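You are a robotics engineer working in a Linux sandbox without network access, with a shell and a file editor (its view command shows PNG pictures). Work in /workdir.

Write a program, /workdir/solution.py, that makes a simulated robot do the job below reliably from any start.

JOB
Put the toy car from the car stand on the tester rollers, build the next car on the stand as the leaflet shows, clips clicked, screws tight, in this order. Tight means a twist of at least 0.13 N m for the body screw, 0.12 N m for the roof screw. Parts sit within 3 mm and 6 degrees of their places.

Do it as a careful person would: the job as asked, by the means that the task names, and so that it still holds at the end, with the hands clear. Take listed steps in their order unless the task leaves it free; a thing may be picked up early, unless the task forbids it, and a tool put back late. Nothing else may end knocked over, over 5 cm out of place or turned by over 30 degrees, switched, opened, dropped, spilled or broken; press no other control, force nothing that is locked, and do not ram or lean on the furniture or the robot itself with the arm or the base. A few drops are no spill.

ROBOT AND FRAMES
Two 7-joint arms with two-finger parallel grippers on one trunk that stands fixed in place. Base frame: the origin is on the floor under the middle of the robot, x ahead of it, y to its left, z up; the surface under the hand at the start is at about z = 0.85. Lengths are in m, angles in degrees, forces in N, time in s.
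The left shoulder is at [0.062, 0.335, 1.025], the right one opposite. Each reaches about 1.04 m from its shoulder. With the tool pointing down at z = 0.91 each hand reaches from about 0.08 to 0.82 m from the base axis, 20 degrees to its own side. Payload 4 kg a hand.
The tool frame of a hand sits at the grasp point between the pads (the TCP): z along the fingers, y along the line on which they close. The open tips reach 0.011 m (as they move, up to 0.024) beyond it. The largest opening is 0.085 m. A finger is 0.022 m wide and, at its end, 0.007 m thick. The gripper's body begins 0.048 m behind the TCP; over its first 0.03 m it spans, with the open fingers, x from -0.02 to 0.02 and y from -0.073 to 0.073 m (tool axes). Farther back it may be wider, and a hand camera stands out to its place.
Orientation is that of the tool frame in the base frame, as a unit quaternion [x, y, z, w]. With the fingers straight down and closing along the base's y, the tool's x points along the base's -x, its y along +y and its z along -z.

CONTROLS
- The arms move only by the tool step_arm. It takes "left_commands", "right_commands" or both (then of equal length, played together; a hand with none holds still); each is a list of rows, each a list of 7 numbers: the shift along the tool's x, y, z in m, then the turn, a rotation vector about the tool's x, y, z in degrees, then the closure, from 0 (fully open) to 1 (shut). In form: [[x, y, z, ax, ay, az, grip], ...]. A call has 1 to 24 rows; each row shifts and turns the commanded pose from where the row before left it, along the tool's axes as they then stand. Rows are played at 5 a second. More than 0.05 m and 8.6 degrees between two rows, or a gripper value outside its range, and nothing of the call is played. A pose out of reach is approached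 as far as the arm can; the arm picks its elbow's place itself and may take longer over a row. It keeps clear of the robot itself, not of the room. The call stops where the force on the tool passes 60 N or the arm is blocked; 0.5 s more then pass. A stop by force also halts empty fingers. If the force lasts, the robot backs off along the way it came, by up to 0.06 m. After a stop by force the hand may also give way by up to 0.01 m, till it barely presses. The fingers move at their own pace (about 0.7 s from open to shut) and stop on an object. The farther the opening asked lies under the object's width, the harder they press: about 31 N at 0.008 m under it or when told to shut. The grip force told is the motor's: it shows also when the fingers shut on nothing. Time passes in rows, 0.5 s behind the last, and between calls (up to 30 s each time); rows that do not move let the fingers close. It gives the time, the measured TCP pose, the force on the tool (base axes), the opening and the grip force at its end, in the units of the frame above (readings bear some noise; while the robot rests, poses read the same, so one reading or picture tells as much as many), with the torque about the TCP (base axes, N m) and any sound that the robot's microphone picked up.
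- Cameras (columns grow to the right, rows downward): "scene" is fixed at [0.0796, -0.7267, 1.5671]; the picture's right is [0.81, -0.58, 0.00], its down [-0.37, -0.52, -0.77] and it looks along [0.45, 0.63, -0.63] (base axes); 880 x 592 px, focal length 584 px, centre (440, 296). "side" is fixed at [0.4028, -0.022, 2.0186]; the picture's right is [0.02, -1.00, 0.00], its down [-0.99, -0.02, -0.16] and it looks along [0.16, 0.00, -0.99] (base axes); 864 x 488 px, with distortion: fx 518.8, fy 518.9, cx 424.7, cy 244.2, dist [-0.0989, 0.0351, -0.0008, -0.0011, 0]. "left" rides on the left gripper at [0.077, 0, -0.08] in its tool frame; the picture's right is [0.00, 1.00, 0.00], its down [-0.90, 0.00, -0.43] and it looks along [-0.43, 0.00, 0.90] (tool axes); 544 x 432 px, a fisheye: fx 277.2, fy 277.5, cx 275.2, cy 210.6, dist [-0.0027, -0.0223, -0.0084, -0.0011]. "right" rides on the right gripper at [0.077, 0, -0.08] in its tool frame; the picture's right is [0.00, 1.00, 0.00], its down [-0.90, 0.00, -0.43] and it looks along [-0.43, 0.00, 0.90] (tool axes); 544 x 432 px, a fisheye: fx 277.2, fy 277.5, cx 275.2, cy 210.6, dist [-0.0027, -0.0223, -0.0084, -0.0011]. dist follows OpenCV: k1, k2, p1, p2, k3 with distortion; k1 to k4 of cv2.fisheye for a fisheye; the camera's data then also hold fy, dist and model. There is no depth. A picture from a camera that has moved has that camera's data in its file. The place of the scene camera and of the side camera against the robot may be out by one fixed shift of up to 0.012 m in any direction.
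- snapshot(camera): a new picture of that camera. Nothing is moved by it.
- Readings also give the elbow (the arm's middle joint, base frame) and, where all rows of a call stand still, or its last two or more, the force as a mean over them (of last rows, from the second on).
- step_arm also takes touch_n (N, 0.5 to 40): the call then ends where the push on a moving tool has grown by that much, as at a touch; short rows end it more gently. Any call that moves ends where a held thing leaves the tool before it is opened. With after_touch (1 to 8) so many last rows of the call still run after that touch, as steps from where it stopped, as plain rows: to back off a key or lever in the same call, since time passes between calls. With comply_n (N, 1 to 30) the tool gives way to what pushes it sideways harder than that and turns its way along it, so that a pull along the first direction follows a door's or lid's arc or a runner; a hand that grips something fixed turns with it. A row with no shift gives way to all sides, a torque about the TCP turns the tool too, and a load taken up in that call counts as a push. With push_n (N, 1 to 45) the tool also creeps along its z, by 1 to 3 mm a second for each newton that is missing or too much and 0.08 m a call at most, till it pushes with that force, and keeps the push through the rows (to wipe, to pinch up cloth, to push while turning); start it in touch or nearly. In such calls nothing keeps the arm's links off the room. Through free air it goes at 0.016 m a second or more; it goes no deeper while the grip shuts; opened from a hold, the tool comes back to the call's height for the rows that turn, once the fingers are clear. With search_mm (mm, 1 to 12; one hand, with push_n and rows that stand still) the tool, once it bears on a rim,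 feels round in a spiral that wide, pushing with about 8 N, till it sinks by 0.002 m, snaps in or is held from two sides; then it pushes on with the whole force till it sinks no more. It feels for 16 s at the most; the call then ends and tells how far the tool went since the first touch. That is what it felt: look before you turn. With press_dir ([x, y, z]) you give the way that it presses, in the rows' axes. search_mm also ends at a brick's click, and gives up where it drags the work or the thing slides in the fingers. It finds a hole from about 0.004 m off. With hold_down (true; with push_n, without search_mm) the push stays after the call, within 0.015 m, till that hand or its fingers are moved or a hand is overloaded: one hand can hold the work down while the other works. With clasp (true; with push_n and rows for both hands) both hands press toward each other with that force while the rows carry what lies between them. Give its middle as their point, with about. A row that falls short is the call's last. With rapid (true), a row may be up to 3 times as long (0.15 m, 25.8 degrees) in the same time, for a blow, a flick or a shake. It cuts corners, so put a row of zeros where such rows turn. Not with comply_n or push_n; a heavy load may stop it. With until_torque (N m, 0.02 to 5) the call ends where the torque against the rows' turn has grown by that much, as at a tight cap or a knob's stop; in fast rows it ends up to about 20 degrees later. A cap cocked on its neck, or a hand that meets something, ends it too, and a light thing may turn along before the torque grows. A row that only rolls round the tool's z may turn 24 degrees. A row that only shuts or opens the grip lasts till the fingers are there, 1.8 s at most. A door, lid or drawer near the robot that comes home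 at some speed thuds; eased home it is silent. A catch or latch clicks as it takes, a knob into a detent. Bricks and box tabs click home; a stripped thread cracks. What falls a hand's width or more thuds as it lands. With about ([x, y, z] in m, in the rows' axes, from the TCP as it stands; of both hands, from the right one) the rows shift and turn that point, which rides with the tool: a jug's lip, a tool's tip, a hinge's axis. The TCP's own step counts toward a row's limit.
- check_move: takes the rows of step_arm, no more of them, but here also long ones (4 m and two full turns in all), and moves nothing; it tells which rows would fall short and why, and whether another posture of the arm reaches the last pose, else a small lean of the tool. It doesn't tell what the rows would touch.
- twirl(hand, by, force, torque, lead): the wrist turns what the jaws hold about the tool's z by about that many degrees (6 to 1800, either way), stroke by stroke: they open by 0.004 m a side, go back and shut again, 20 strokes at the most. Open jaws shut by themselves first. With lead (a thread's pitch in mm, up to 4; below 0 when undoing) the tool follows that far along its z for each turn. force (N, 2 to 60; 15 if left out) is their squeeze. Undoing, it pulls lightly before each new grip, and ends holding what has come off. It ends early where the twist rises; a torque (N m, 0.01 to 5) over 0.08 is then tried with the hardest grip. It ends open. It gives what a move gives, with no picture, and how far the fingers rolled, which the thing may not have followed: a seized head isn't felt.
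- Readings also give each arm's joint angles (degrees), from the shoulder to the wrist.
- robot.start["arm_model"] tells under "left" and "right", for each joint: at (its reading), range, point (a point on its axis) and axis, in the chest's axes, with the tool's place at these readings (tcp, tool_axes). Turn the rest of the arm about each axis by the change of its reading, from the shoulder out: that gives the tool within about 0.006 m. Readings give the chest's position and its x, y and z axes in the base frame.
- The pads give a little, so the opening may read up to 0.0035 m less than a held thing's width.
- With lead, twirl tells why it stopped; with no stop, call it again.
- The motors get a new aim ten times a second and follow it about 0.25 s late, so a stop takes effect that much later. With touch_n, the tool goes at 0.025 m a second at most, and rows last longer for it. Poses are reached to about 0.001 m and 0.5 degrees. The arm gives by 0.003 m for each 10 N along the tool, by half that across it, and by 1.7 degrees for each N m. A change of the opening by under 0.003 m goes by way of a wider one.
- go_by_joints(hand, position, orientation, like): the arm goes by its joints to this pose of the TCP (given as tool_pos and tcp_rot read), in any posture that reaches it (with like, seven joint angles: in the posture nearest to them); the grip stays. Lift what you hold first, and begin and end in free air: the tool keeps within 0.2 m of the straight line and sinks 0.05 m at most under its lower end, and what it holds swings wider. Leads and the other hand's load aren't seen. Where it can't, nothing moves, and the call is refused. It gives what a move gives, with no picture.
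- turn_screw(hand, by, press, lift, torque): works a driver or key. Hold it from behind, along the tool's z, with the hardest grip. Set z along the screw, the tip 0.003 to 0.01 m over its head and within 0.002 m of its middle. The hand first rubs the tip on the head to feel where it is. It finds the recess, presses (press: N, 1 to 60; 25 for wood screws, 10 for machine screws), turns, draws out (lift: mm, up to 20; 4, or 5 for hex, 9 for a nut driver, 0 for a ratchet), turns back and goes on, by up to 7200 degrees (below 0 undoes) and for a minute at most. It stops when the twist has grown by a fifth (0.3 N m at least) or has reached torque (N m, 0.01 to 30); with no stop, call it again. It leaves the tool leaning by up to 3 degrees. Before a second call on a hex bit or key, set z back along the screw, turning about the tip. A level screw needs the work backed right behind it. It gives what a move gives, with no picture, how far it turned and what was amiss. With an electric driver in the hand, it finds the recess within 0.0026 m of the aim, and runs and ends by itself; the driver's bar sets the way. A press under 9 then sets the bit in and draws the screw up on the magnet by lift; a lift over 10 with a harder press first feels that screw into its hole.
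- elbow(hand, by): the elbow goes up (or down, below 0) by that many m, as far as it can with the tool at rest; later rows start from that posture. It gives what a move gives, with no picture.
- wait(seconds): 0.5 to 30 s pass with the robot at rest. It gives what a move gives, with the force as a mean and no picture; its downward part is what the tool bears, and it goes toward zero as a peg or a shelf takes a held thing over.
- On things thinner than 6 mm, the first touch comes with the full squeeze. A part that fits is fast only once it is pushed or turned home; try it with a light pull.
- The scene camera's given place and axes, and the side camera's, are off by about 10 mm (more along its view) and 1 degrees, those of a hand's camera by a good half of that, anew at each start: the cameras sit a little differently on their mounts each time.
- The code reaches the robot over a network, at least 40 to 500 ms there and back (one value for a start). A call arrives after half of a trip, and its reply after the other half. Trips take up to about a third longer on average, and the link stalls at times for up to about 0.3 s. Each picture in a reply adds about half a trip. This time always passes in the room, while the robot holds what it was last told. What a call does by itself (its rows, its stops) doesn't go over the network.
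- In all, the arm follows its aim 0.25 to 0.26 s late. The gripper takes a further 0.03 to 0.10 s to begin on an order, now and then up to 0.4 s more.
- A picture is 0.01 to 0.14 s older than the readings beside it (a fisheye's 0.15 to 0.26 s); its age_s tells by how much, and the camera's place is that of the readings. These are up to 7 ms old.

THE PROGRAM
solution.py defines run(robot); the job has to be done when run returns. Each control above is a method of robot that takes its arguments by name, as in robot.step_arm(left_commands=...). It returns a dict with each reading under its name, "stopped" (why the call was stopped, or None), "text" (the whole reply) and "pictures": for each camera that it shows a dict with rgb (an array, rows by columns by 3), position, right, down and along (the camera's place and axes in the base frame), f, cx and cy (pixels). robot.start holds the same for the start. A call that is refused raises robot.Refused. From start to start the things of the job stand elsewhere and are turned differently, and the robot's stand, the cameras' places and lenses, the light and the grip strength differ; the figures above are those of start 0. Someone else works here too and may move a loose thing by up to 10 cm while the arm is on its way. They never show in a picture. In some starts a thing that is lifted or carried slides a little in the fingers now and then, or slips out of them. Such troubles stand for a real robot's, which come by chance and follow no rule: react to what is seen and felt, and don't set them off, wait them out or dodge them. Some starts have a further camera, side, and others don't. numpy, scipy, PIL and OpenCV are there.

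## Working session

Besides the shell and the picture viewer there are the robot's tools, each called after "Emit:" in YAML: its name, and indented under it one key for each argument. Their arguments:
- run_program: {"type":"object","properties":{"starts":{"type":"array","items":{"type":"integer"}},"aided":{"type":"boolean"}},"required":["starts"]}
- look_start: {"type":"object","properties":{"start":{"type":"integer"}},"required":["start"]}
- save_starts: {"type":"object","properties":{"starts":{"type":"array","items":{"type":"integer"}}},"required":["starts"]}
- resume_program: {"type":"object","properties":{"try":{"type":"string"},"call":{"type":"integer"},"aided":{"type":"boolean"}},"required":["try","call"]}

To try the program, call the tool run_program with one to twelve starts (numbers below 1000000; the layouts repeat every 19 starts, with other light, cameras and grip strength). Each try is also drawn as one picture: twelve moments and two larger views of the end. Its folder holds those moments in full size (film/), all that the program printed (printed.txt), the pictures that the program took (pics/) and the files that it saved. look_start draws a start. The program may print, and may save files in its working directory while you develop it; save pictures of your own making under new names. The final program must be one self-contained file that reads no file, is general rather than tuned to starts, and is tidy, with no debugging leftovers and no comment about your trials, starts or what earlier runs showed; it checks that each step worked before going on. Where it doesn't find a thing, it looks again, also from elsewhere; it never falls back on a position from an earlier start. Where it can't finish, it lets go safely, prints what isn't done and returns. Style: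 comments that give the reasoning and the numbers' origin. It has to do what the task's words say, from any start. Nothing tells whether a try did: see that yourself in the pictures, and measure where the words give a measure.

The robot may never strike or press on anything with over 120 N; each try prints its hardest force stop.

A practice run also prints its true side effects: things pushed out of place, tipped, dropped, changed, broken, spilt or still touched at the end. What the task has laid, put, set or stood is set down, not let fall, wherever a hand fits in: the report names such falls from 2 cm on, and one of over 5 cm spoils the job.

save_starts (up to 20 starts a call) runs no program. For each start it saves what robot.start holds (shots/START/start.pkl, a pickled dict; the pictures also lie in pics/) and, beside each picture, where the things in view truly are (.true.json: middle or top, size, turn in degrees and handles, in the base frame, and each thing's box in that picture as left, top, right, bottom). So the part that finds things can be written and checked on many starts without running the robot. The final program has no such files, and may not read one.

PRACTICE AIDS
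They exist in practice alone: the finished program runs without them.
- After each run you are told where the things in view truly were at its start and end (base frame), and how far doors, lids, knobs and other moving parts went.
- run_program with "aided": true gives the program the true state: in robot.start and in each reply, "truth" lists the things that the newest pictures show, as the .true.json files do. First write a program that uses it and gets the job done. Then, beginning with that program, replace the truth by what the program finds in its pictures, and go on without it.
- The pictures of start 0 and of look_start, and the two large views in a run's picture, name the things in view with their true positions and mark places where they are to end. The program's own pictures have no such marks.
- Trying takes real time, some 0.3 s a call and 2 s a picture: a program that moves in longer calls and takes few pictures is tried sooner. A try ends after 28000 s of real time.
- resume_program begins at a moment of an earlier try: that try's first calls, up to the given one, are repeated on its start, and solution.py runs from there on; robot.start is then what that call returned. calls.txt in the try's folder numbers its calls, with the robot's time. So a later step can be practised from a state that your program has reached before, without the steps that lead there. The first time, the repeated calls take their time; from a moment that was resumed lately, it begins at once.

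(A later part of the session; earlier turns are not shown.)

```bash
cd /workdir; cat dev/src/30_vision.py dev/src/35_calibration.py
```

```text
# ----------------------------------------------------------------------------
# Pictures, and fitting a shape's edges to them.
# ----------------------------------------------------------------------------

# The hand camera's nominal place in the tool frame (its axes: right, down, along).
CAMERA = frame([0.077, 0, -0.08], turn([0, -25.5, 0]) @ turn([0, 0, 90]))


def finger_reach(width):
    """How far the tips stand beyond the TCP: 11 mm open, 24 mm shut, on a 57 mm link."""
    return 0.024 - 0.057 + np.sqrt(0.057 ** 2 - ((width - 0.012) / 2) ** 2)


def hand_shape(width):
    """The fingers and, roughly, the linkage behind them, as far as they block the view."""
    inner, tip = width / 2 / MM, finger_reach(width) / MM
    return Shape(cores=[(-12, 12, inner, inner + 14, tip - 45, tip),
                        (-12, 12, -inner - 14, -inner, tip - 45, tip),
                        (-20, 20, inner - 6, inner + 36, -70, tip - 38),
                        (-20, 20, -inner - 36, 6 - inner, -70, tip - 38),
                        (-22, 22, -75, 75, -150, -40)])


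# Hue in degrees, saturation and value, each from low to high, once the light's cast is taken out.
COLOURS = {"red": ((-10, 8), (0.33, 1), (0.3, 2)),
           "brown": ((9, 24), (0.3, 0.65), (0.08, 0.8)),
           "orange": ((15, 28), (0.5, 1), (0.3, 2)),
           "tan": ((33, 50), (0.18, 0.37), (0.15, 2)),
           "yellow": ((41, 60), (0.45, 1), (0.3, 2)),
           "green": ((128, 155), (0.33, 0.7), (0.15, 2)),
           "teal": ((175, 202), (0.28, 0.6), (0.15, 0.75)),
           "blue": ((199, 222), (0.52, 1), (0.25, 2)),
           "dark": ((-360, 360), (0, 0.3), (0, 0.37)),
           "black": ((-360, 360), (0, 0.4), (0, 0.22)),
           "white": ((-360, 360), (0, 0.12), (0.75, 2)),
           "bare": ((-360, 360), (0, 0.19), (0.42, 2)),
           "grey": ((-360, 360), (0, 0.19), (0, 2))}

FAINT_EDGE = 0.03  # contrast per pixel that stands clear of the cameras' noise


def packed(image, dtype):
    """A map of values up to 1 as integers: a survey keeps some hundreds of maps."""
    return np.round(image * np.iinfo(dtype).max).astype(dtype)


def unpacked(image):
    return image / np.float32(np.iinfo(image.dtype).max)


class View:
    """One picture of a hand's fisheye camera."""

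    def __init__(self, picture, tcp, width, mount):
        # The camera's axes are told with more digits than the tool's quaternion.
        axes = np.array([picture["right"], picture["down"], picture["along"]], float).T
        self.tool = frame(tcp, Rotation.from_matrix(axes).as_matrix() @ CAMERA[:3, :3].T)
        self.nominal = self.tool @ CAMERA
        self.focal = np.array([picture["f"], picture.get("fy", picture["f"])])
        self.centre = np.array([picture["cx"], picture["cy"]])
        self.lens = np.array(picture["dist"], float)[:4]
        self.rgb = np.array(picture["rgb"], np.uint8)[:, :, :3]
        self.size = np.array(self.rgb.shape[1::-1])
        self.hand = hand_shape(width)
        self.tone = cv2.GaussianBlur(packed(unpacked(self.rgb), np.uint16), (0, 0), 0.6)
        self.maps = {}
        self.mount(mount)

    def mount(self, error):
        """Set the camera's true place, given the error of its mount."""
        self.pose = self.nominal @ error
        self.eye = self.pose[:3, 3]

    def _bend(self, angle):
        k, square = self.lens, angle * angle
        return 1 + square * (k[0] + square * (k[1] + square * (k[2] + square * k[3])))

    def project(self, points):
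        local = (points - self.eye) @ self.pose[:3, :3]
        radius = np.hypot(local[..., 0], local[..., 1]) + 1e-12
        angle = np.minimum(np.arctan2(radius, local[..., 2]), 1.4)
        return local[..., :2] * (angle * self._bend(angle) / radius)[..., None] * self.focal + self.centre

    def local_rays(self, pixels):
        plane = (np.asarray(pixels, float) - self.centre) / self.focal
        bent = np.linalg.norm(plane, axis=-1) + 1e-12
        angle = bent
        for _ in range(6):
            angle = np.minimum(bent / self._bend(angle), 1.4)
        return np.concatenate([plane * (np.sin(angle) / bent)[..., None], np.cos(angle)[..., None]], -1)

    def on_level(self, pixels, z):
        """Where the pixels' rays meet the level z."""
        rays = self.local_rays(pixels) @ self.pose[:3, :3].T
        return self.eye + rays * ((z - self.eye[2]) / np.minimum(rays[..., 2], -0.05))[..., None]

    def in_frame(self, pixels):
        # The fisheye's image circle ends about one radian off its axis.
        return (((pixels > 3) & (pixels < self.size - 3)).all(-1)
                & (np.linalg.norm((pixels - self.centre) / self.focal, axis=-1) < 0.97))

    def sees(self, points, others=()):
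        """Which points are in the picture and hidden neither by the hand nor by the others."""
        points = np.atleast_2d(points)
        seen = self.in_frame(self.project(points))
        for shape, pose in [(self.hand, self.tool), *others]:
            back = inverse(pose)
            seen &= ~shape.hides(apply(back, self.eye), apply(back, points))
        return seen

    def edges(self, shape, pose, others=()):
        """The shape's visible edge samples: points, their pixels, and normals in the picture."""
        points, tangents = shape.edges(apply(inverse(pose), self.eye))
        points, tangents = apply(pose, points), tangents @ pose[:3, :3].T
        pixels = self.project(points)
        along = self.project(points + tangents * MM) - pixels
        scale = self.focal[0] * MM / np.linalg.norm(points - self.eye, axis=1)
        # An edge seen end-on has no direction in the picture.
        keep = self.sees(points, [(shape, pose), *others]) & (np.linalg.norm(along, axis=1) > 0.3 * scale)
        return points[keep], pixels[keep], unit(along[keep])[:, ::-1] * [1, -1]

    def read(self, image, pixels):
        grid = pixels.reshape(-1, pixels.shape[-2], 2).astype(np.float32)
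        values = cv2.remap(image, grid[..., 0], grid[..., 1], cv2.INTER_LINEAR,
                           borderMode=cv2.BORDER_REPLICATE)
        return unpacked(values).reshape(pixels.shape[:-1] + image.shape[2:])

    def clear(self):
        """1 where a pixel shows the room, 0 where it shows the hand or lies outside the image circle."""
        pixels = np.stack(np.meshgrid(*(np.arange(4, side, 8) for side in self.size)), -1)
        points = apply(self.pose, 0.2 * self.local_rays(pixels)).reshape(-1, 3)
        seen = packed(self.sees(points).reshape(pixels.shape[:2]), np.uint8)
        return cv2.resize(cv2.erode(seen, np.ones((3, 3)), borderValue=0), tuple(self.size))

    def hsv(self):
        # Most of what is in view is grey or white, which gives the cast. Burnt-out white has none.
        tone = unpacked(self.tone)
        brightest, dimmest = tone.max(2), tone.min(2)
        grey = tone[(brightest > 0.25) & (brightest < 0.95) & (dimmest > 0.75 * brightest)]
        cast = np.median(grey / grey.mean(1, keepdims=True), 0) if len(grey) else np.ones(3)
        share = np.clip((1 - dimmest) / 0.2, 0, 1)[..., None]
        hsv = cv2.cvtColor((tone / cast ** share).astype(np.float32), cv2.COLOR_RGB2HSV)
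        hsv[..., 0] = wrap(hsv[..., 0] - 120) + 120
        hsv[..., 2] /= np.percentile(hsv[..., 2][self.clear > 127], 92)  # the white bench counts as 1
        return hsv.astype(np.float16)

    def shade(self):
        """Brightness, scaled so that edges in dark and light places count alike."""
        return packed(np.sqrt(np.minimum(self.hsv[..., 2] / np.float32(4), 1), dtype=np.float32), np.uint16)

    def likeness(self, colour):
        """How well each pixel has the colour, 0 to 1."""
        if colour not in self.maps:
            low, high = np.array(COLOURS[colour], np.float32).T
            inside = np.minimum(self.hsv - low, high - self.hsv) / np.float32([6, 0.08, 0.12])
            likeness = np.clip(inside + 1, 0, 1).prod(2)
            if colour == "grey":
                # Grey and white things show only by being lighter or darker than their ground.
                shade = cv2.cvtColor(self.rgb, cv2.COLOR_RGB2GRAY)
                ratio = (shade + np.float32(20)) / (cv2.medianBlur(shade, 51) + np.float32(20))
                likeness *= cv2.dilate(np.clip(np.abs(np.log(ratio)) / 0.2, 0, 1), np.ones((2, 2)))
            self.maps[colour] = packed(likeness, np.uint8)
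        return self.maps[colour]

    def edge_map(self):
        """Each pixel's edge as a vector: its clearness, at twice its normal's angle."""
        shade = np.sqrt(unpacked(self.tone))
        across, down = (cv2.Scharr(shade, -1, *order) / 32 for order in ((1, 0), (0, 1)))
        ways = np.stack([(across ** 2 - down ** 2).sum(2), (2 * across * down).sum(2)], -1)
        power = (across ** 2 + down ** 2).sum(2, keepdims=True)
        clearness = power / (power + FAINT_EDGE ** 2)
        return packed(cv2.GaussianBlur(clearness * ways / (power + 1e-9), (0, 0), 0.7), np.int16)

    def contrast(self, pixels, normals, reach):
        """Edge strength across each sample, every half pixel out to reach."""
        steps = np.arange(-2 * reach - 1, 2 * reach + 2) / 2
        line = pixels[:, None] + steps[:, None] * normals[:, None]
        aside = normals[:, None, ::-1] * [1, -1]
        profile = sum(self.read(self.tone, line + k * aside) for k in (-1, 0, 1)) / 3
        slope = np.linalg.norm(profile[:, 2:] - profile[:, :-2], axis=2)
        # Dark parts have faint edges; scale by the local brightness, the same along a profile.
        return steps[1:-1], slope / np.sqrt(profile.mean((1, 2)) + 0.05)[:, None]


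def find_edges(view, pixels, normals, reach):
    """For each sample, the offset in pixels to the best edge nearby, and how clear that is."""
    steps, strength = view.contrast(pixels, normals, reach + 1)
    peak = (strength[:, 1:-1] >= strength[:, :-2]) & (strength[:, 1:-1] > strength[:, 2:])
    merit = peak * np.sqrt(strength[:, 1:-1]) * np.exp(-0.5 * (steps[1:-1] / (0.7 * reach)) ** 2)
    rows, best = np.arange(len(pixels)), merit.argmax(1)
    before, at, after = (strength[rows, best + k] for k in range(3))
    fraction = 0.25 * (before - after) / np.minimum(before - 2 * at + after, -1e-6)
    clear = peak[rows, best] * at ** 2 / (at ** 2 + FAINT_EDGE ** 2)
    return steps[best + 1] + np.clip(fraction, -0.25, 0.25), clear


def doubled(normals):
    """Unit vectors at twice the normals' angles, as in an edge map: an edge has no front or back."""
    return np.stack([normals[:, 0] ** 2 - normals[:, 1] ** 2, 2 * normals.prod(1)], 1)


def slide(shape, pose, views, spans, others=()):
    """The pose, shifted by up to spans (mm, along its own axes) to where most of its edges show."""
    shifts = 1.5 * MM * np.array(list(itertools.product(*(np.arange(-(span // 1.5), span // 1.5 + 1) for span in spans))))
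    merit = np.zeros(len(shifts))
    for view in views:
        samples = view.edges(shape, pose, others)
        points, pixels, normals = (part[::3 if len(shifts) > 100 else 1] for part in samples)
        if len(points) > 2:
            drift = np.stack([view.project(points + axis * MM) - pixels for axis in pose[:3, :3].T]) / MM
            edges = view.read(view.edge_map, pixels + np.tensordot(shifts, drift, 1))
            merit += np.tensordot(edges, doubled(normals), 2)
    return pose @ frame(shifts[merit.argmax()]) if merit.any() else pose


def sag(shape, pose, view, most):
    """By how much, up to most, the shape's edges show lower than its pose has them."""
    points, _, normals = view.edges(shape, pose)
    if len(points) < 10:
        return 0.0
    drops = np.arange(-1.5 * MM, most, 0.5 * MM)
    edges = view.read(view.edge_map, view.project(points - drops[:, None, None] * UP))
    return drops[np.tensordot(edges, doubled(normals), 2).argmax()]


def fit(shape, pose, views, slack, reaches=(5, 3, 2, 2), others=(), axes=np.eye(3), prior=None):
    """Refine a pose until the shape's edges lie on edges in the views.

    slack: how far it may stray from prior (default: the first pose), in mm
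    along and degrees about axes. Returns the pose and the share of the
    visible edges that were found, 0 to 1.
    """
    prior = pose if prior is None else prior
    stiffness = 1 / (np.array(slack, float) * np.repeat([MM, np.pi / 180], 3)) ** 2
    quality = 0.0
    for reach in reaches:
        middle = apply(pose, shape.middle)
        rows, offsets, weights = [], [], []
        for view in views:
            points, pixels, normals = view.edges(shape, pose, others)
            if len(points) < 3:
                continue
            shift, clear = find_edges(view, pixels, normals, reach)
            pull = np.stack([((view.project(points + axis * 1e-4) - pixels) * normals).sum(1)
                             for axis in np.eye(3)], 1) / 1e-4
            rows.append(np.hstack([pull @ axes, np.cross(points - middle, pull) @ axes]))
            offsets.append(shift)
            weights.append(clear)
        if not rows:
            return pose, 0.0
        rows, offsets, weights = np.vstack(rows), np.concatenate(offsets), np.concatenate(weights)
        strayed = np.concatenate([(middle - apply(prior, shape.middle)) @ axes,
                                  np.radians(turn_vector(pose[:3, :3] @ prior[:3, :3].T)) @ axes])
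        step = np.zeros(6)
        for scale in np.array([0.8, 0.5, 0.35, 0.3]) * reach:
            # Neighbouring samples share their errors, so each counts as one pixel uncertain.
            robust = weights / (1 + ((offsets - rows @ step) / scale) ** 2) ** 2
            step = np.linalg.solve((rows.T * robust) @ rows + np.diag(stiffness),
                                   (rows.T * robust) @ offsets - stiffness * strayed)
        spin = turn(np.degrees(axes @ step[3:]))
        pose = frame(middle + axes @ step[:3] + spin @ (pose[:3, 3] - middle), spin @ pose[:3, :3])
        quality = float(np.mean(weights * np.exp(-0.5 * ((offsets - rows @ step) / 0.8) ** 2)))
    return pose, quality



# ----------------------------------------------------------------------------
# The hand cameras sit up to about 12 mm and 1 degree off their told places,
# far more than the parts' play. Spots seen from several poses give the error.
# ----------------------------------------------------------------------------

BENCH = 0.85


def square(middle, half):
    """An area, as (x0, x1, y0, y1)."""
    return middle[0] - half, middle[0] + half, middle[1] - half, middle[1] + half


def level_grid(area, cell):
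    """The x and y of a grid's cells; x runs along the rows."""
    return np.stack(np.meshgrid(np.arange(*area[:2], cell), np.arange(*area[2:], cell)), -1)


def at_height(flat, z):
    return np.concatenate([flat, np.full(flat.shape[:-1] + (1,), z)], -1)


def landmarks(view):
    """SIFT spots of the view, redrawn as from straight above so that all views look alike."""
    cell, coarse, level = 0.8 * MM, 8, BENCH + 15 * MM
    middle = (view.on_level(view.centre, level) + view.eye) / 2
    grid = at_height(level_grid(square(middle, 0.32), cell), level)
    picture = packed(view.read(cv2.cvtColor(view.rgb, cv2.COLOR_RGB2GRAY), view.project(grid)), np.uint8)
    few = grid[::coarse, ::coarse]
    seen = view.sees(few.reshape(-1, 3)).reshape(few.shape[:2]).astype(np.uint8)
    seen = cv2.resize(cv2.erode(seen, np.ones((3, 3))), picture.shape[::-1], interpolation=cv2.INTER_NEAREST)
    sift = cv2.SIFT_create(1500, contrastThreshold=0.02, enable_precise_upscale=True)
    # Large blobs have no sharp middle.
    spots, codes = sift.compute(picture, [spot for spot in sift.detect(picture, seen) if spot.size < 12])
    if len(spots) < 2:
        return None
    points = grid[0, 0] + at_height(np.array([spot.pt for spot in spots]) * cell, 0.0)
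    return points, view.local_rays(view.project(points)), codes


def calibrate(views):
    """The mount's error that makes matched rays meet, and how many pairs then do."""
    marks = [landmarks(view) for view in views]
    pairs = []
    for i, j in itertools.combinations([k for k, mark in enumerate(marks) if mark], 2):
        for best, runner_up in cv2.BFMatcher().knnMatch(marks[i][2], marks[j][2], k=2):
            a, b = best.queryIdx, best.trainIdx
            if best.distance < 0.7 * runner_up.distance and flat_distance(marks[i][0][a], marks[j][0][b]) < 0.05:
                pairs.append((i, j, marks[i][1][a], marks[j][1][b]))
    if len(pairs) < 50:
        return np.eye(4), 0
    view_a, view_b, rays_a, rays_b = map(np.array, zip(*pairs))
    nominal = np.array([view.nominal for view in views])

    def misses(x):
        """How far each pair of rays is from sharing a plane, in pixels."""
        poses = nominal @ frame(x[:3] * MM, turn(x[3:]))
        a = np.einsum("nij,nj->ni", poses[view_a, :3, :3], rays_a)
        b = np.einsum("nij,nj->ni", poses[view_b, :3, :3], rays_b)
        base = unit(poses[view_b, :3, 3] - poses[view_a, :3, 3])
        spread = np.sqrt((np.cross(base, a) ** 2 + np.cross(base, b) ** 2).sum(1))
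        return (np.cross(a, b) * base).sum(1) / spread * views[0].focal[0]

    x = np.zeros(6)
    for scale in (4.0, 0.4):
        x = least_squares(misses, x, loss="cauchy", f_scale=scale, x_scale=[1, 1, 1, 0.2, 0.2, 0.2]).x
    return frame(x[:3] * MM, turn(x[3:])), int((np.abs(misses(x)) < 0.5).sum())
```

```bash
cd /workdir; cat dev/src/37_finding.py dev/src/40_arm.py
```

```text
# ----------------------------------------------------------------------------
# Finding a thing: where its colour shows from all sides, how it would have to
# lie to fill that space, and whether its edges are there.
# ----------------------------------------------------------------------------

ROUND = 24  # the symmetry of a round thing: a grasp every 15 degrees is choice enough


class Kind:
    """What a thing looks like and how it may lie.

    skin: the part of it that has the colour. levels: how high over the bench
    its lowest point may be, in mm. symmetry: in how many yaws it looks the
    same. tilt: by how many degrees it may lean. rings: radii of the circles
    on its top, for things whose colour does not set them off. accent: a colour
    and a line of points, in mm, that have it. falls: the turns, as rotation
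    vectors, by which it may have toppled.
    """

    def __init__(self, shape, colour, skin=None, levels=(0, 5), symmetry=1, tilt=0.1, rings=(),
                 accent=None, falls=()):
        self.shape, self.colour, self.levels, self.symmetry = shape, colour, levels, symmetry
        self.tilt, self.rings, self.accent = tilt, rings, accent
        skin = skin or shape
        self.centre, self.cell = skin.middle, max(1.5 * MM, skin.radius / 24)
        self.skin = skin.filling(max(skin.radius / 5, 5 * MM), 1.5 * MM)
        # Points around the skin, where its colour has to end.
        reach = 6 * self.cell
        around = np.random.default_rng(0).uniform(skin.low - reach, skin.high + reach, (2000, 3))
        self.halo = around[np.abs(skin.distance(around) - 4 * self.cell) < 2 * self.cell][:400]
        self.large = shape.radius > 0.04
        # Few things lie toppled, and with so many more poses to choose from one fits by chance.
        self.toppled_odds = 0.8
        self.rests = [self.resting(turn(vector)) for vector in [(0, 0, 0), *falls]]

    def resting(self, rot):
        """The pose with this orientation that has the skin over the origin and the lowest point at 0."""
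        centre = rot @ self.centre
        return frame([-centre[0], -centre[1], -(self.shape.corners @ rot[2]).min()], rot)

    def but(self, **changes):
        kind = copy.copy(self)
        vars(kind).update(changes)
        return kind

    def swung(self, pose, vector):
        """The pose, turned about the thing's centre by a rotation vector in its own axes."""
        return pose @ frame(self.centre, turn(vector)) @ frame(-self.centre)

    def turned(self, rest, step):
        """The resting pose in all yaws that look different."""
        return [frame(yaw=yaw) @ rest for yaw in np.arange(0, 360 / self.symmetry if upright(rest) else 360, step)]

    def pattern(self, pose):
        """Points that count for the colour and against it, with their weights."""
        skin, halo = apply(pose, self.skin), apply(pose, self.halo)
        halo = halo[halo[:, 2] > skin[:, 2].mean()]  # lower ones may lie behind the thing in every view
        weights = np.repeat([1 / len(skin), -0.6 / len(halo)], [len(skin), len(halo)])
        return np.vstack([skin, halo]), weights

    def twins(self, pose):
        """All poses that look like this one."""
        if self.symmetry == ROUND and abs(pose[2, 2]) < 0.9:
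            pose = pose @ frame(yaw=-np.degrees(np.arctan2(pose[2, 0], pose[2, 1])))  # x level, as in its rest
        return [pose @ frame(yaw=360 * k / self.symmetry) for k in range(self.symmetry)]


def trust(view, points, pixels):
    """A view's say about points: none where the hand hides them, more where they are near."""
    return view.read(view.clear, pixels) * 0.25 / np.linalg.norm(points - view.eye, axis=-1)


def consensus(views, colour, points):
    """How well the views agree that the points have the colour, 0 to 1."""
    total, weight = 0.0, 0.4  # so that one far view alone cannot be sure
    for view in views:
        pixels = view.project(points)
        say = trust(view, points, pixels)
        total, weight = total + say * view.read(view.likeness(colour), pixels), weight + say
    return total / weight


def edge_field(views, area, cell, z):
    """The edges that lie on a level, as complex numbers: clearness, and twice the normal's angle."""
    coarse = 8
    few = at_height(level_grid(area, cell * coarse), z)
    size = (few.shape[1] * coarse, few.shape[0] * coarse)
    field, clutter, weight = 0.0, 0.0, 0.5
    for view in views:
        pixels = view.project(few)
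        say = cv2.resize(trust(view, few, pixels).astype(np.float32) ** 2, size)
        shade = 2 * view.read(view.shade, cv2.resize(pixels, size))
        slope = (cv2.Scharr(shade, -1, 1, 0) + 1j * cv2.Scharr(shade, -1, 0, 1)) / 32 * MM / cell
        edge = say * slope ** 2 / (np.abs(slope) ** 2 + (0.4 * FAINT_EDGE) ** 2)
        field, clutter, weight = field + edge, clutter + np.abs(edge), weight + say
    return cv2.resize(few[..., :2], size), field / weight, clutter / weight


def best_views(views, point, count, others=()):
    """The nearest views that show the point."""
    showing = [view for view in views if view.sees(point, others)[0]]
    return sorted(showing, key=lambda view: np.linalg.norm(view.eye - point))[:count]


def summits(response, span, least):
    """The rows and columns of a map's peaks, the highest first."""
    peaks = np.argwhere((response == cv2.dilate(response, np.ones((span, span)))) & (response > least))
    return [tuple(peak) for peak in peaks[np.argsort(-response[tuple(peaks.T)])]]


def colour_spots(kind, views, area, rests):
    """Places where a patch of the kind's colour and outline stands out."""
    cell = max(2 * kind.cell, 3.5 * MM)
    grid = level_grid(area, cell)
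    heights = BENCH + np.linspace(*kind.levels, 3) * MM + apply(rests[0], kind.centre)[2]
    agreed = np.max([consensus(views, kind.colour, at_height(grid, z)) for z in heights], 0).astype(np.float32)
    agreed = cv2.GaussianBlur(agreed, (0, 0), 0.7)
    bins = (np.arange(-16, 18) - 0.5) * cell
    response = 0.0
    for rest in rests:
        for pose in kind.turned(rest, 15):
            points, weights = kind.pattern(pose)
            kernel = np.histogram2d(points[:, 1], points[:, 0], bins, weights=weights)[0]
            response = np.maximum(response, cv2.filter2D(agreed, -1, kernel, borderType=cv2.BORDER_CONSTANT))
    return [grid[peak] for peak in summits(response, 7, 0.1)]


def ring_poses(kind, views, area):
    """Poses of an upright round thing at which the circles on its top show."""
    cell = 1.25 * MM
    steps = np.arange(-11, 12) * cell / MM
    around = steps + 1j * steps[:, None]
    band = sum(np.exp(-0.5 * (np.abs(around) - radius) ** 2) / radius for radius in kind.rings)
    kernel = band / band.sum() * np.exp(2j * np.angle(around))
    levels, responses = np.arange(kind.levels[0], kind.levels[1] + 1, 4), []
    for level in levels:
        grid, field, _ = edge_field(views, area, cell, BENCH + level * MM + kind.shape.high[2])
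        responses.append(sum(cv2.filter2D(part(field), -1, part(kernel)) for part in (np.real, np.imag)))
    best = np.argmax(responses, 0)
    return [frame([*grid[peak], BENCH + levels[best[peak]] * MM])
            for peak in summits(np.max(responses, 0), 11, 0.15)]


def attitudes(kind, views, spot, rests):
    """The poses near a spot that best fill the space of the kind's colour, best first."""
    cell, play = kind.cell, np.arange(-4, 5)
    half = cell * (np.ceil(np.linalg.norm(kind.halo - kind.centre, axis=1).max() / cell) + play[-1] + 1)
    flat = level_grid(square(spot, half), cell)
    lifts = np.arange(int(np.ceil(np.ptp(kind.levels) * MM / cell)) + 1)
    heights = np.concatenate([kind.pattern(rest)[0][:, 2] for rest in rests])
    floor, corner = BENCH + kind.levels[0] * MM, np.array([-half, -half, heights.min()])
    space = np.array([consensus(views, kind.colour, at_height(flat, floor + corner[2] + k * cell))
                      for k in range(int(np.ptp(heights) / cell) + len(lifts) + 1)])
    shifts = np.array(list(itertools.product(play, play, lifts)))
    strides = np.array([1, space.shape[2], space.shape[1] * space.shape[2]])
    found = []
    for rest in rests:
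        scores, poses = [], []
        for pose in kind.turned(rest, 5 if kind.large else 15):
            points, weights = kind.pattern(pose)
            cells = np.round((points - corner) / cell).astype(int)
            filled = space.ravel()[(shifts @ strides)[:, None] + cells @ strides] @ weights
            scores.append(filled.max())
            poses.append(shifted(pose, np.array([*spot, floor]) + cell * shifts[filled.argmax()]))
        scores = np.array(scores)
        found += [(scores[k], poses[k])
                  for k in np.flatnonzero((scores >= np.roll(scores, 1)) & (scores >= np.roll(scores, -1)))]
    found.sort(key=first, reverse=True)
    return [pose for filled, pose in found[:3 + len(rests)] if filled > max(0.15, 0.75 * found[0][0])]


def colour_match(kind, pose, views, others):
    """How well the colours at a pose suit the kind, 0 to 1."""
    match = 1.0 if kind.rings else np.sqrt(consensus(views, kind.colour, apply(pose, kind.skin)).mean())
    if kind.accent:
        colour, points = kind.accent[0], apply(pose, np.array(kind.accent[1]) * MM)
        votes = [view.read(view.likeness(colour), view.project(points))[view.sees(points, [(kind.shape, pose), *others])]
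                 for view in views]
        match *= 0.5 + 0.5 * np.concatenate([*votes, [0.5] * 5]).mean()
    return match


def refine(kind, pose, views, others=()):
    """Fit a rough pose. Returns a score from 0 to 1, for which edges and colour both count, and the pose."""
    middle = apply(pose, kind.shape.middle)
    beside = [(shape, place) for shape, place in others if flat_distance(place[:3, 3], middle) < shape.radius + 0.08]
    near = best_views(views, middle, 5, beside)
    if len(near) < 2:
        return 0.0, pose
    tilt, lift = kind.tilt if upright(pose) else 8, min(6, np.ptp(kind.levels))
    slack = (5, 5, lift + 0.05, tilt, tilt, 10)
    if kind.large:
        # Its many parallel edges trap the fit, which still gets the angles about right.
        pose, _ = fit(kind.shape, pose, near, slack, (6, 4), beside)
        pose = slide(kind.shape, pose, near, (9, 18, lift), beside)
    pose, quality = fit(kind.shape, pose, near, slack, (4, 3, 2, 2), beside)
    return quality * colour_match(kind, pose, near, beside) * (1 if upright(pose) else kind.toppled_odds), pose


def either_way(kind, best, views, others):
    """Try the poses that a fit confuses with the best one.

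    Most things look much alike from both ends, a square one from all sides.
    A toppled one may lie askew or lean on something.
    """
    pose = best[1]
    width, length, _ = kind.shape.high - kind.shape.low
    yaws = () if kind.symmetry > 1 else (90, 180, 270) if abs(width - length) < 4 * MM else (180,)
    turns = [(0, 0, yaw) for yaw in yaws]
    if not upright(pose):
        turns += [angle * axis for angle in (-15, 15) for axis in (pose[2, :3], unit(np.cross(UP, pose[2, :3])))]
    return max([best, *(refine(kind, kind.swung(pose, vector), views, others) for vector in turns)], key=first)


def leaning(kind, pose, views, others):
    """Refit an upright thing that fell or was pushed: it may have come to rest on the edge of something."""
    level = kind.swung(pose, turn_vector(pose[:3, :3].T @ turn([0, 0, yaw_of(pose)])))
    starts = [pose, *(kind.swung(level, (x, y, 0)) for x, y in ((8, 0), (-8, 0), (0, 8), (0, -8)))]
    tilted = max((refine(kind.but(tilt=8), start, views, others) for start in starts), key=first)
    plain = refine(kind, level, views, others)
    # With more freedom a fit is always a little better.
    return tilted if tilt_of(tilted[1]) > 3 and tilted[0] > 1.2 * plain[0] else plain


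def find(kind, views, area, others=()):
    """Things of this kind in the area, as (score, pose), best first. others are known (shape, pose)."""
    height = BENCH + np.mean(kind.levels) * MM + kind.centre[2]

    def vacant(spot):
        return all(shape.distance(apply(inverse(pose), [[*spot, max(height, apply(pose, shape.middle)[2])]]))[0] > 3 * MM
                   for shape, pose in others)

    groups = []
    if kind.rings:
        groups += [[pose] for pose in ring_poses(kind, views, area) if vacant(pose[:2, 3])][:10]
    rests = kind.rests[1:] if kind.rings else kind.rests
    if rests:
        for spot in list(filter(vacant, colour_spots(kind, views, area, rests)))[:12 if kind.rings else 4]:
            near = best_views(views, apply(rests[0], kind.centre) + [*spot, BENCH + kind.levels[0] * MM], 5)
            groups.append(attitudes(kind, near, spot, rests) if len(near) > 1 else [])
    found = [max((refine(kind, pose, views, others) for pose in poses), key=first) for poses in groups if poses]
    found = [either_way(kind, entry, views, others) for entry in found if entry[0] > 0.6 * max(map(first, found))]
    return distinct(kind, found, [pose for shape, pose in others if shape is kind.shape])


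def distinct(kind, found, taken=()):
    """The finds, best first, without those that lie where a better one or a taken pose does."""
    kept = [(None, pose) for pose in taken]
    for score, pose in sorted(found, key=first, reverse=True):
        if all(flat_distance(apply(pose, kind.centre), apply(other, kind.centre)) > 12 * MM for _, other in kept):
            kept.append((score, pose))
    return kept[len(taken):]


def find_tray(views, area):
    """The tray's pose, or None. It is grey on grey and full of things, but its long rim shows."""
    cell, rim = 2.5 * MM, Shape(marks=[TRAY_OUTLINE])
    grid, field, _ = edge_field(views, area, cell, BENCH + TRAY_RIM * MM)
    bins = (np.arange(-110, 112) - 0.5) * cell
    rough = []
    for yaw in np.arange(-12, 13):  # it lies along the bench's front
        points, tangents = (part @ turn([0, 0, yaw]).T for part in (rim.points, rim.tangents))
        kernels = [np.histogram2d(points[:, 1], points[:, 0], bins, weights=-part)[0] for part in doubled(tangents[:, :2]).T]
        response = sum(cv2.filter2D(part, -1, kernel, borderType=cv2.BORDER_CONSTANT)
                       for part, kernel in zip((field.real, field.imag), kernels))
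        rough.append((response.max(), frame([*grid.reshape(-1, 2)[response.argmax()], BENCH], yaw=yaw)))
    # Its fixtures tell its ends apart.
    fits = [fit(TRAY, pose @ frame(yaw=yaw), views, (3, 3, 0.05, 0.05, 0.05, 1), (5, 3, 2))
            for _, pose in sorted(rough, key=first)[-3:] for yaw in (0, 180)]
    pose, quality = max(fits, key=second)
    return pose if quality > 0.25 else None

# ----------------------------------------------------------------------------
# Moving an arm.
# ----------------------------------------------------------------------------

FULL_OPENING = 0.085
WRIST = 0.31  # from the TCP back to the wrist's centre (arm_model)
UPPER_ARM, FOREARM = 0.421, 0.314
STRETCH = 0.722  # shoulder to wrist: 0.735 with the elbow straight, less a margin
POINTING_DOWN = np.diag([-1.0, 1.0, -1.0])
FINGER_HALF = 11.0  # half a finger's width, in mm


class Trouble(Exception):
    """A step went wrong; the caller looks again or gives up."""


def hand_pose(point, yaw, lean=0.0):
    """The tool pointing down, turned by yaw, then leaning its tips toward its camera's side."""
    return frame(point, turn([0, 0, yaw]) @ POINTING_DOWN @ turn([0, lean, 0]))


def lean_and_yaw(pose):
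    """Split a tool's orientation into a lean (a level rotation vector) and a yaw."""
    axis = np.cross(-UP, pose[:3, 2])
    lean = unit(axis) * np.degrees(np.arctan2(np.linalg.norm(axis), -pose[2, 2]))
    return lean, yaw_of(turn(-lean) @ pose[:3, :3] @ POINTING_DOWN)


def pose_at(knot):
    """A way is a list of knots, each the tool's position, lean and yaw."""
    return frame(knot[:3], turn(knot[3:6]) @ hand_pose(knot[:3], knot[6])[:3, :3])


def spaced(way, step):
    """Knots a row apart along a way, from after its start to its end, eased at both."""
    legs = np.diff(way, axis=0)
    # Rows may hold 50 mm and 8.6 degrees. On a leaning hand, lean and yaw partly add up.
    lean, yaw = np.linalg.norm(legs[:, 3:6], axis=1), np.abs(legs[:, 6])
    cost = np.maximum(np.linalg.norm(legs[:, :3], axis=1) / step, np.sqrt(lean ** 2 + yaw ** 2 + 1.2 * lean * yaw) / 8.2)
    marks = np.concatenate([[0], np.cumsum(cost + 1e-6)])
    pace = np.ones(int(np.ceil(marks[-1])))
    if step > 0.005 and marks[-1] > 1:
        pace = np.concatenate([[0.5], pace[1:], [0.5, 0.2]])
    at = np.cumsum(pace) / pace.sum() * marks[-1]
    return np.stack([np.interp(at, marks, column) for column in way.T], 1)


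def viewpoint(target, distance, yaw, slant):
    """The tool pose whose camera looks at target from distance, slant degrees off the plumb."""
    tool = hand_pose((0, 0, 0), yaw, 25.5 - slant)
    camera = tool @ CAMERA
    return shifted(tool, np.asarray(target) - distance * camera[:3, 2] - camera[:3, 3])


@functools.cache
def hand_solid(width):
    """The room that the hand takes, its fingers width mm apart.

    A finger is 6.5 mm thick at its end and twice that from 5.5 mm up; over its pad come the
    links that carry it. Wrist and camera are known less well and get some millimetres to spare.
    """
    inner, tip = width / 2, finger_reach(width * MM) / MM
    layers = ((FINGER_HALF, 6.5, 0), (FINGER_HALF, 13.3, 5.5), (14, 22, 34), (14, 32, 41))
    fingers = [(-half, half, *sorted([side * inner, side * (inner + thick)]), -80, tip - back)
               for side in (-1, 1) for half, thick, back in layers]
    links = [(-20, 20, -span, span, -80, tip - back) for span, back in ((inner + 14, 38), (48, 62), (64, 75))]
    return Shape(cores=[*fingers, *links, (20, 105, -40, 40, -115, -55)], rods=[(2, (0, 0), 50, -360, -75)])


class Arm:
    def __init__(self, robot, side):
        self.robot, self.side = robot, side
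        self.sign = 1 if side == "left" else -1
        self.shoulder = np.array([0.062, 0.335 * self.sign, 1.025])
        # Beside the bench's work area, where the other hand never goes.
        self.park = hand_pose((0.3, 0.55 * self.sign, 1.15), 120 * self.sign)
        self.reply = robot.start
        self.aim = self.tool  # the commanded pose, which rows are counted from
        self.closure = 0.0
        self.mount = None  # the camera's error, once it is calibrated
        self.load, self.hold = None, None  # the part in the fingers, and its pose in the tool frame
        self.gripped = 0.0  # the opening with the part in the fingers
        self.heard = ""
        self.refused = []  # poses that proved to be out of reach

    @property
    def tool(self):
        return frame(self.reply[self.side + "_tool_pos"],
                     Rotation.from_quat(self.reply[self.side + "_tcp_rot"]).as_matrix())

    @property
    def width(self):
        return self.reply[self.side + "_gripper_width"]

    @property
    def holding(self):
        return self.load is not None and self.width > max(2 * MM, self.gripped - 3 * MM)

    @property
    def wound(self):
        """With the upper arm upright, joints 1 and 3 can drift against each other until one is at its end."""
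        wrist = apply(self.tool, -WRIST * UP)
        return abs(self.reply[self.side + "_joint angles"][0] + self.sign * self.heading(wrist)) > 70

    def call(self, control, **arguments):
        try:
            reply = getattr(self.robot, control)(**arguments)
        except self.robot.Refused as refusal:
            raise Trouble(f"{control} was refused: {refusal}") from refusal
        self.heard += " ".join(line for line in reply["text"].splitlines() if line.startswith("heard"))
        if self.side + "_tool_pos" in reply:
            self.reply = reply
        return reply

    def heading(self, point):
        return np.degrees(np.arctan2(point[1] - self.shoulder[1], point[0] - self.shoulder[0]))

    def roll(self, pose):
        """The tool's yaw against the arm's heading, 0 to 360: the last joint's ends lie at both."""
        return (lean_and_yaw(pose)[1] - self.heading(pose[:3, 3] - WRIST * pose[:3, 2])) % 360

    def extends_to(self, pose):
        """Whether elbow and wrist allow the pose. The wrist bends by 120 degrees at the most."""
        line = pose[:3, 3] - WRIST * pose[:3, 2] - self.shoulder
        length = np.linalg.norm(line)
        if not 0.26 < length < STRETCH:
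            return False
        angle = np.arccos((length ** 2 + FOREARM ** 2 - UPPER_ARM ** 2) / (2 * length * FOREARM))
        forearm = turn(unit(np.cross(UP, line)) * np.degrees(angle)) @ unit(line)
        return forearm @ pose[:3, 2] > np.cos(np.radians(112))

    def reaches(self, pose):
        trunk_gap = np.linalg.norm(apply(pose, [(0.1, 0, -0.08), (0, 0, -WRIST)])[:, :2], axis=1).min()
        return (self.extends_to(pose) and trunk_gap > 0.18 and 20 < self.roll(pose) < 340
                and not any(np.linalg.norm((pose - bad)[:3] * [0.1, 0.1, 0.1, 1]) < 0.04 for bad in self.refused))

    def drawn_in(self, pose):
        """A high pose, moved toward the shoulder if it is too far out."""
        inward = (self.shoulder - pose[:3, 3] + WRIST * pose[:3, 2]) * [1, 1, 0]
        return next(filter(self.extends_to, (shifted(pose, inward * share) for share in np.arange(0, 0.3, 0.015))), pose)

    def way(self, *goals):
        """The way from the commanded pose through the goals, never rolling across the last joint's gap."""
        knots = []
        for pose in (self.aim, *goals):
            lean, yaw = lean_and_yaw(pose)
            knots.append([*pose[:3, 3], *lean, wrap(yaw - self.roll(pose)) + self.roll(pose)])
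        return np.array(knots)

    def _play(self, poses, **options):
        """Play absolute poses as rows. Returns whether a touch that was asked for stopped them."""
        for start in range(0, len(poses), 24):
            chain = [self.aim, *poses[start:start + 24]]
            steps = [inverse(a) @ b for a, b in zip(chain, chain[1:])]
            rows = [[*map(float, s[:3, 3]), *map(float, turn_vector(s[:3, :3])), self.closure] for s in steps]
            reply = self.call("step_arm", **{self.side + "_commands": rows}, **options)
            self.aim = chain[-1]
            if "out of reach" in reply["text"]:
                self.aim = self.tool
                if not self.wound:
                    self.refused.append(poses[-1])
                raise Trouble("a pose is out of reach")
            if reply["stopped"]:
                self.aim = self._stopping_place(chain)
            if self.load and not self.holding:
                raise Trouble("it slipped out of the fingers")
            if reply["stopped"] and not options:
                raise Trouble(f"the move was stopped: {reply['stopped']}")
            if reply["stopped"]:
                return True
        return False

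    def _stopping_place(self, chain):
        """After a stop the commanded pose lies on the rows' line, as far along as the tool got."""
        tool = self.tool
        between = [frame(a[:3, 3] + share * (b - a)[:3, 3],
                         a[:3, :3] @ turn(share * turn_vector(a[:3, :3].T @ b[:3, :3])))
                   for a, b in zip(chain, chain[1:]) for share in np.linspace(0, 1, 11)]
        misses = [np.linalg.norm((pose - tool)[:3] * [0.1, 0.1, 0.1, 1]) for pose in between]
        return between[int(np.argmin(misses))] if min(misses) < 3 * MM else tool

    def follow(self, way, step, rest=False, then=(), **options):
        """Go along a way, step m a row. Pictures are up to 0.26 s old, so the hand rests before one."""
        poses = [pose_at(knot) for knot in spaced(way, step)]
        return self._play([*poses, *poses[-1:] * (2 if rest else 0), *then], **options)

    def move(self, goal, step=0.045, rest=False):
        self.follow(self.way(goal), step, rest)

    def rise(self, height, rest=False):
        self.move(raised(self.aim, height), step=0.015, rest=rest)

    def unwind(self):
        """Go to the parking pose in the plain posture: elbow up, in the plane of shoulder and wrist."""
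        self.move(self.drawn_in(raised(self.aim, max(0.0, self.park[2, 3] - self.aim[2, 3]))))
        plain = [-self.sign * self.heading(self.park[:3, 3]), 0, 0, 90, 0, 90, self.sign * (180 - self.roll(self.park))]
        self.call("go_by_joints", hand=self.side, position=self.park[:3, 3].tolist(), like=list(map(float, plain)),
                  orientation=Rotation.from_matrix(self.park[:3, :3]).as_quat().tolist())
        self.aim = self.tool

    def feel(self, depth, force, step=0.002):
        """Go down slowly until the push has grown by force. Returns whether it has."""
        return self.follow(self.way(raised(self.aim, -depth)), step, touch_n=force)

    def settle(self, goal, within=0.5 * MM, tries=3):
        """Reach a pose closely. The joints stick by about 1 mm; a dying wiggle frees them."""
        wiggle = [frame(goal[:3, 3] + 1.2 * MM * size, goal[:3, :3] @ turn([0.3 * size] * 3))
                  for size in np.linspace(1, 0, 9) * (-1) ** np.arange(9)]
        for _ in range(tries):
            self.follow(self.way(goal), 0.015, then=wiggle)
            tool = self.tool
            if flat_distance(tool[:3, 3], goal[:3, 3]) < within and abs(tool[2, 3] - goal[2, 3]) < 2 * within:
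                return
            # Most of what is left is an offset of the commanded pose: count rows from there.
            self.aim = frame(goal[:3, 3] + 0.75 * (tool - goal)[:3, 3],
                             turn(0.75 * turn_vector(tool[:3, :3] @ goal[:3, :3].T)) @ goal[:3, :3])

    def set_opening(self, width):
        """The opening for the moves to come."""
        self.closure = float(np.clip(1 - width / FULL_OPENING, 0, 1))

    def open_to(self, width):
        self.set_opening(width)
        self._play([self.aim])

    def ratchet(self, angle, squeezed, torque):
        """Grip, roll by angle, let go and roll back, as often as fits into one call.

        Returns how far it rolled, or 0 if the twist grew by torque.
        """
        count = int(np.ceil(angle / 24))  # a row that only rolls may turn 24 degrees
        rows = [[0, 0, 0, 0, 0, roll, closure]
                for closure, way in ((1 - squeezed / FULL_OPENING, 1), (self.closure, -1))
                for roll in (0, *[way * angle / count] * count, 0)]
        strokes = 24 // len(rows)
        if not self.call("step_arm", **{self.side + "_commands": rows * strokes}, until_torque=torque)["stopped"]:
            return angle * strokes
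        self.aim = self.tool
        self._play([self.aim])
        return 0

    def look(self):
        reply = self.call("snapshot", camera=self.side)
        mount = np.eye(4) if self.mount is None else self.mount
        return View(reply["pictures"][self.side], self.tool[:3, 3], self.width, mount)
```

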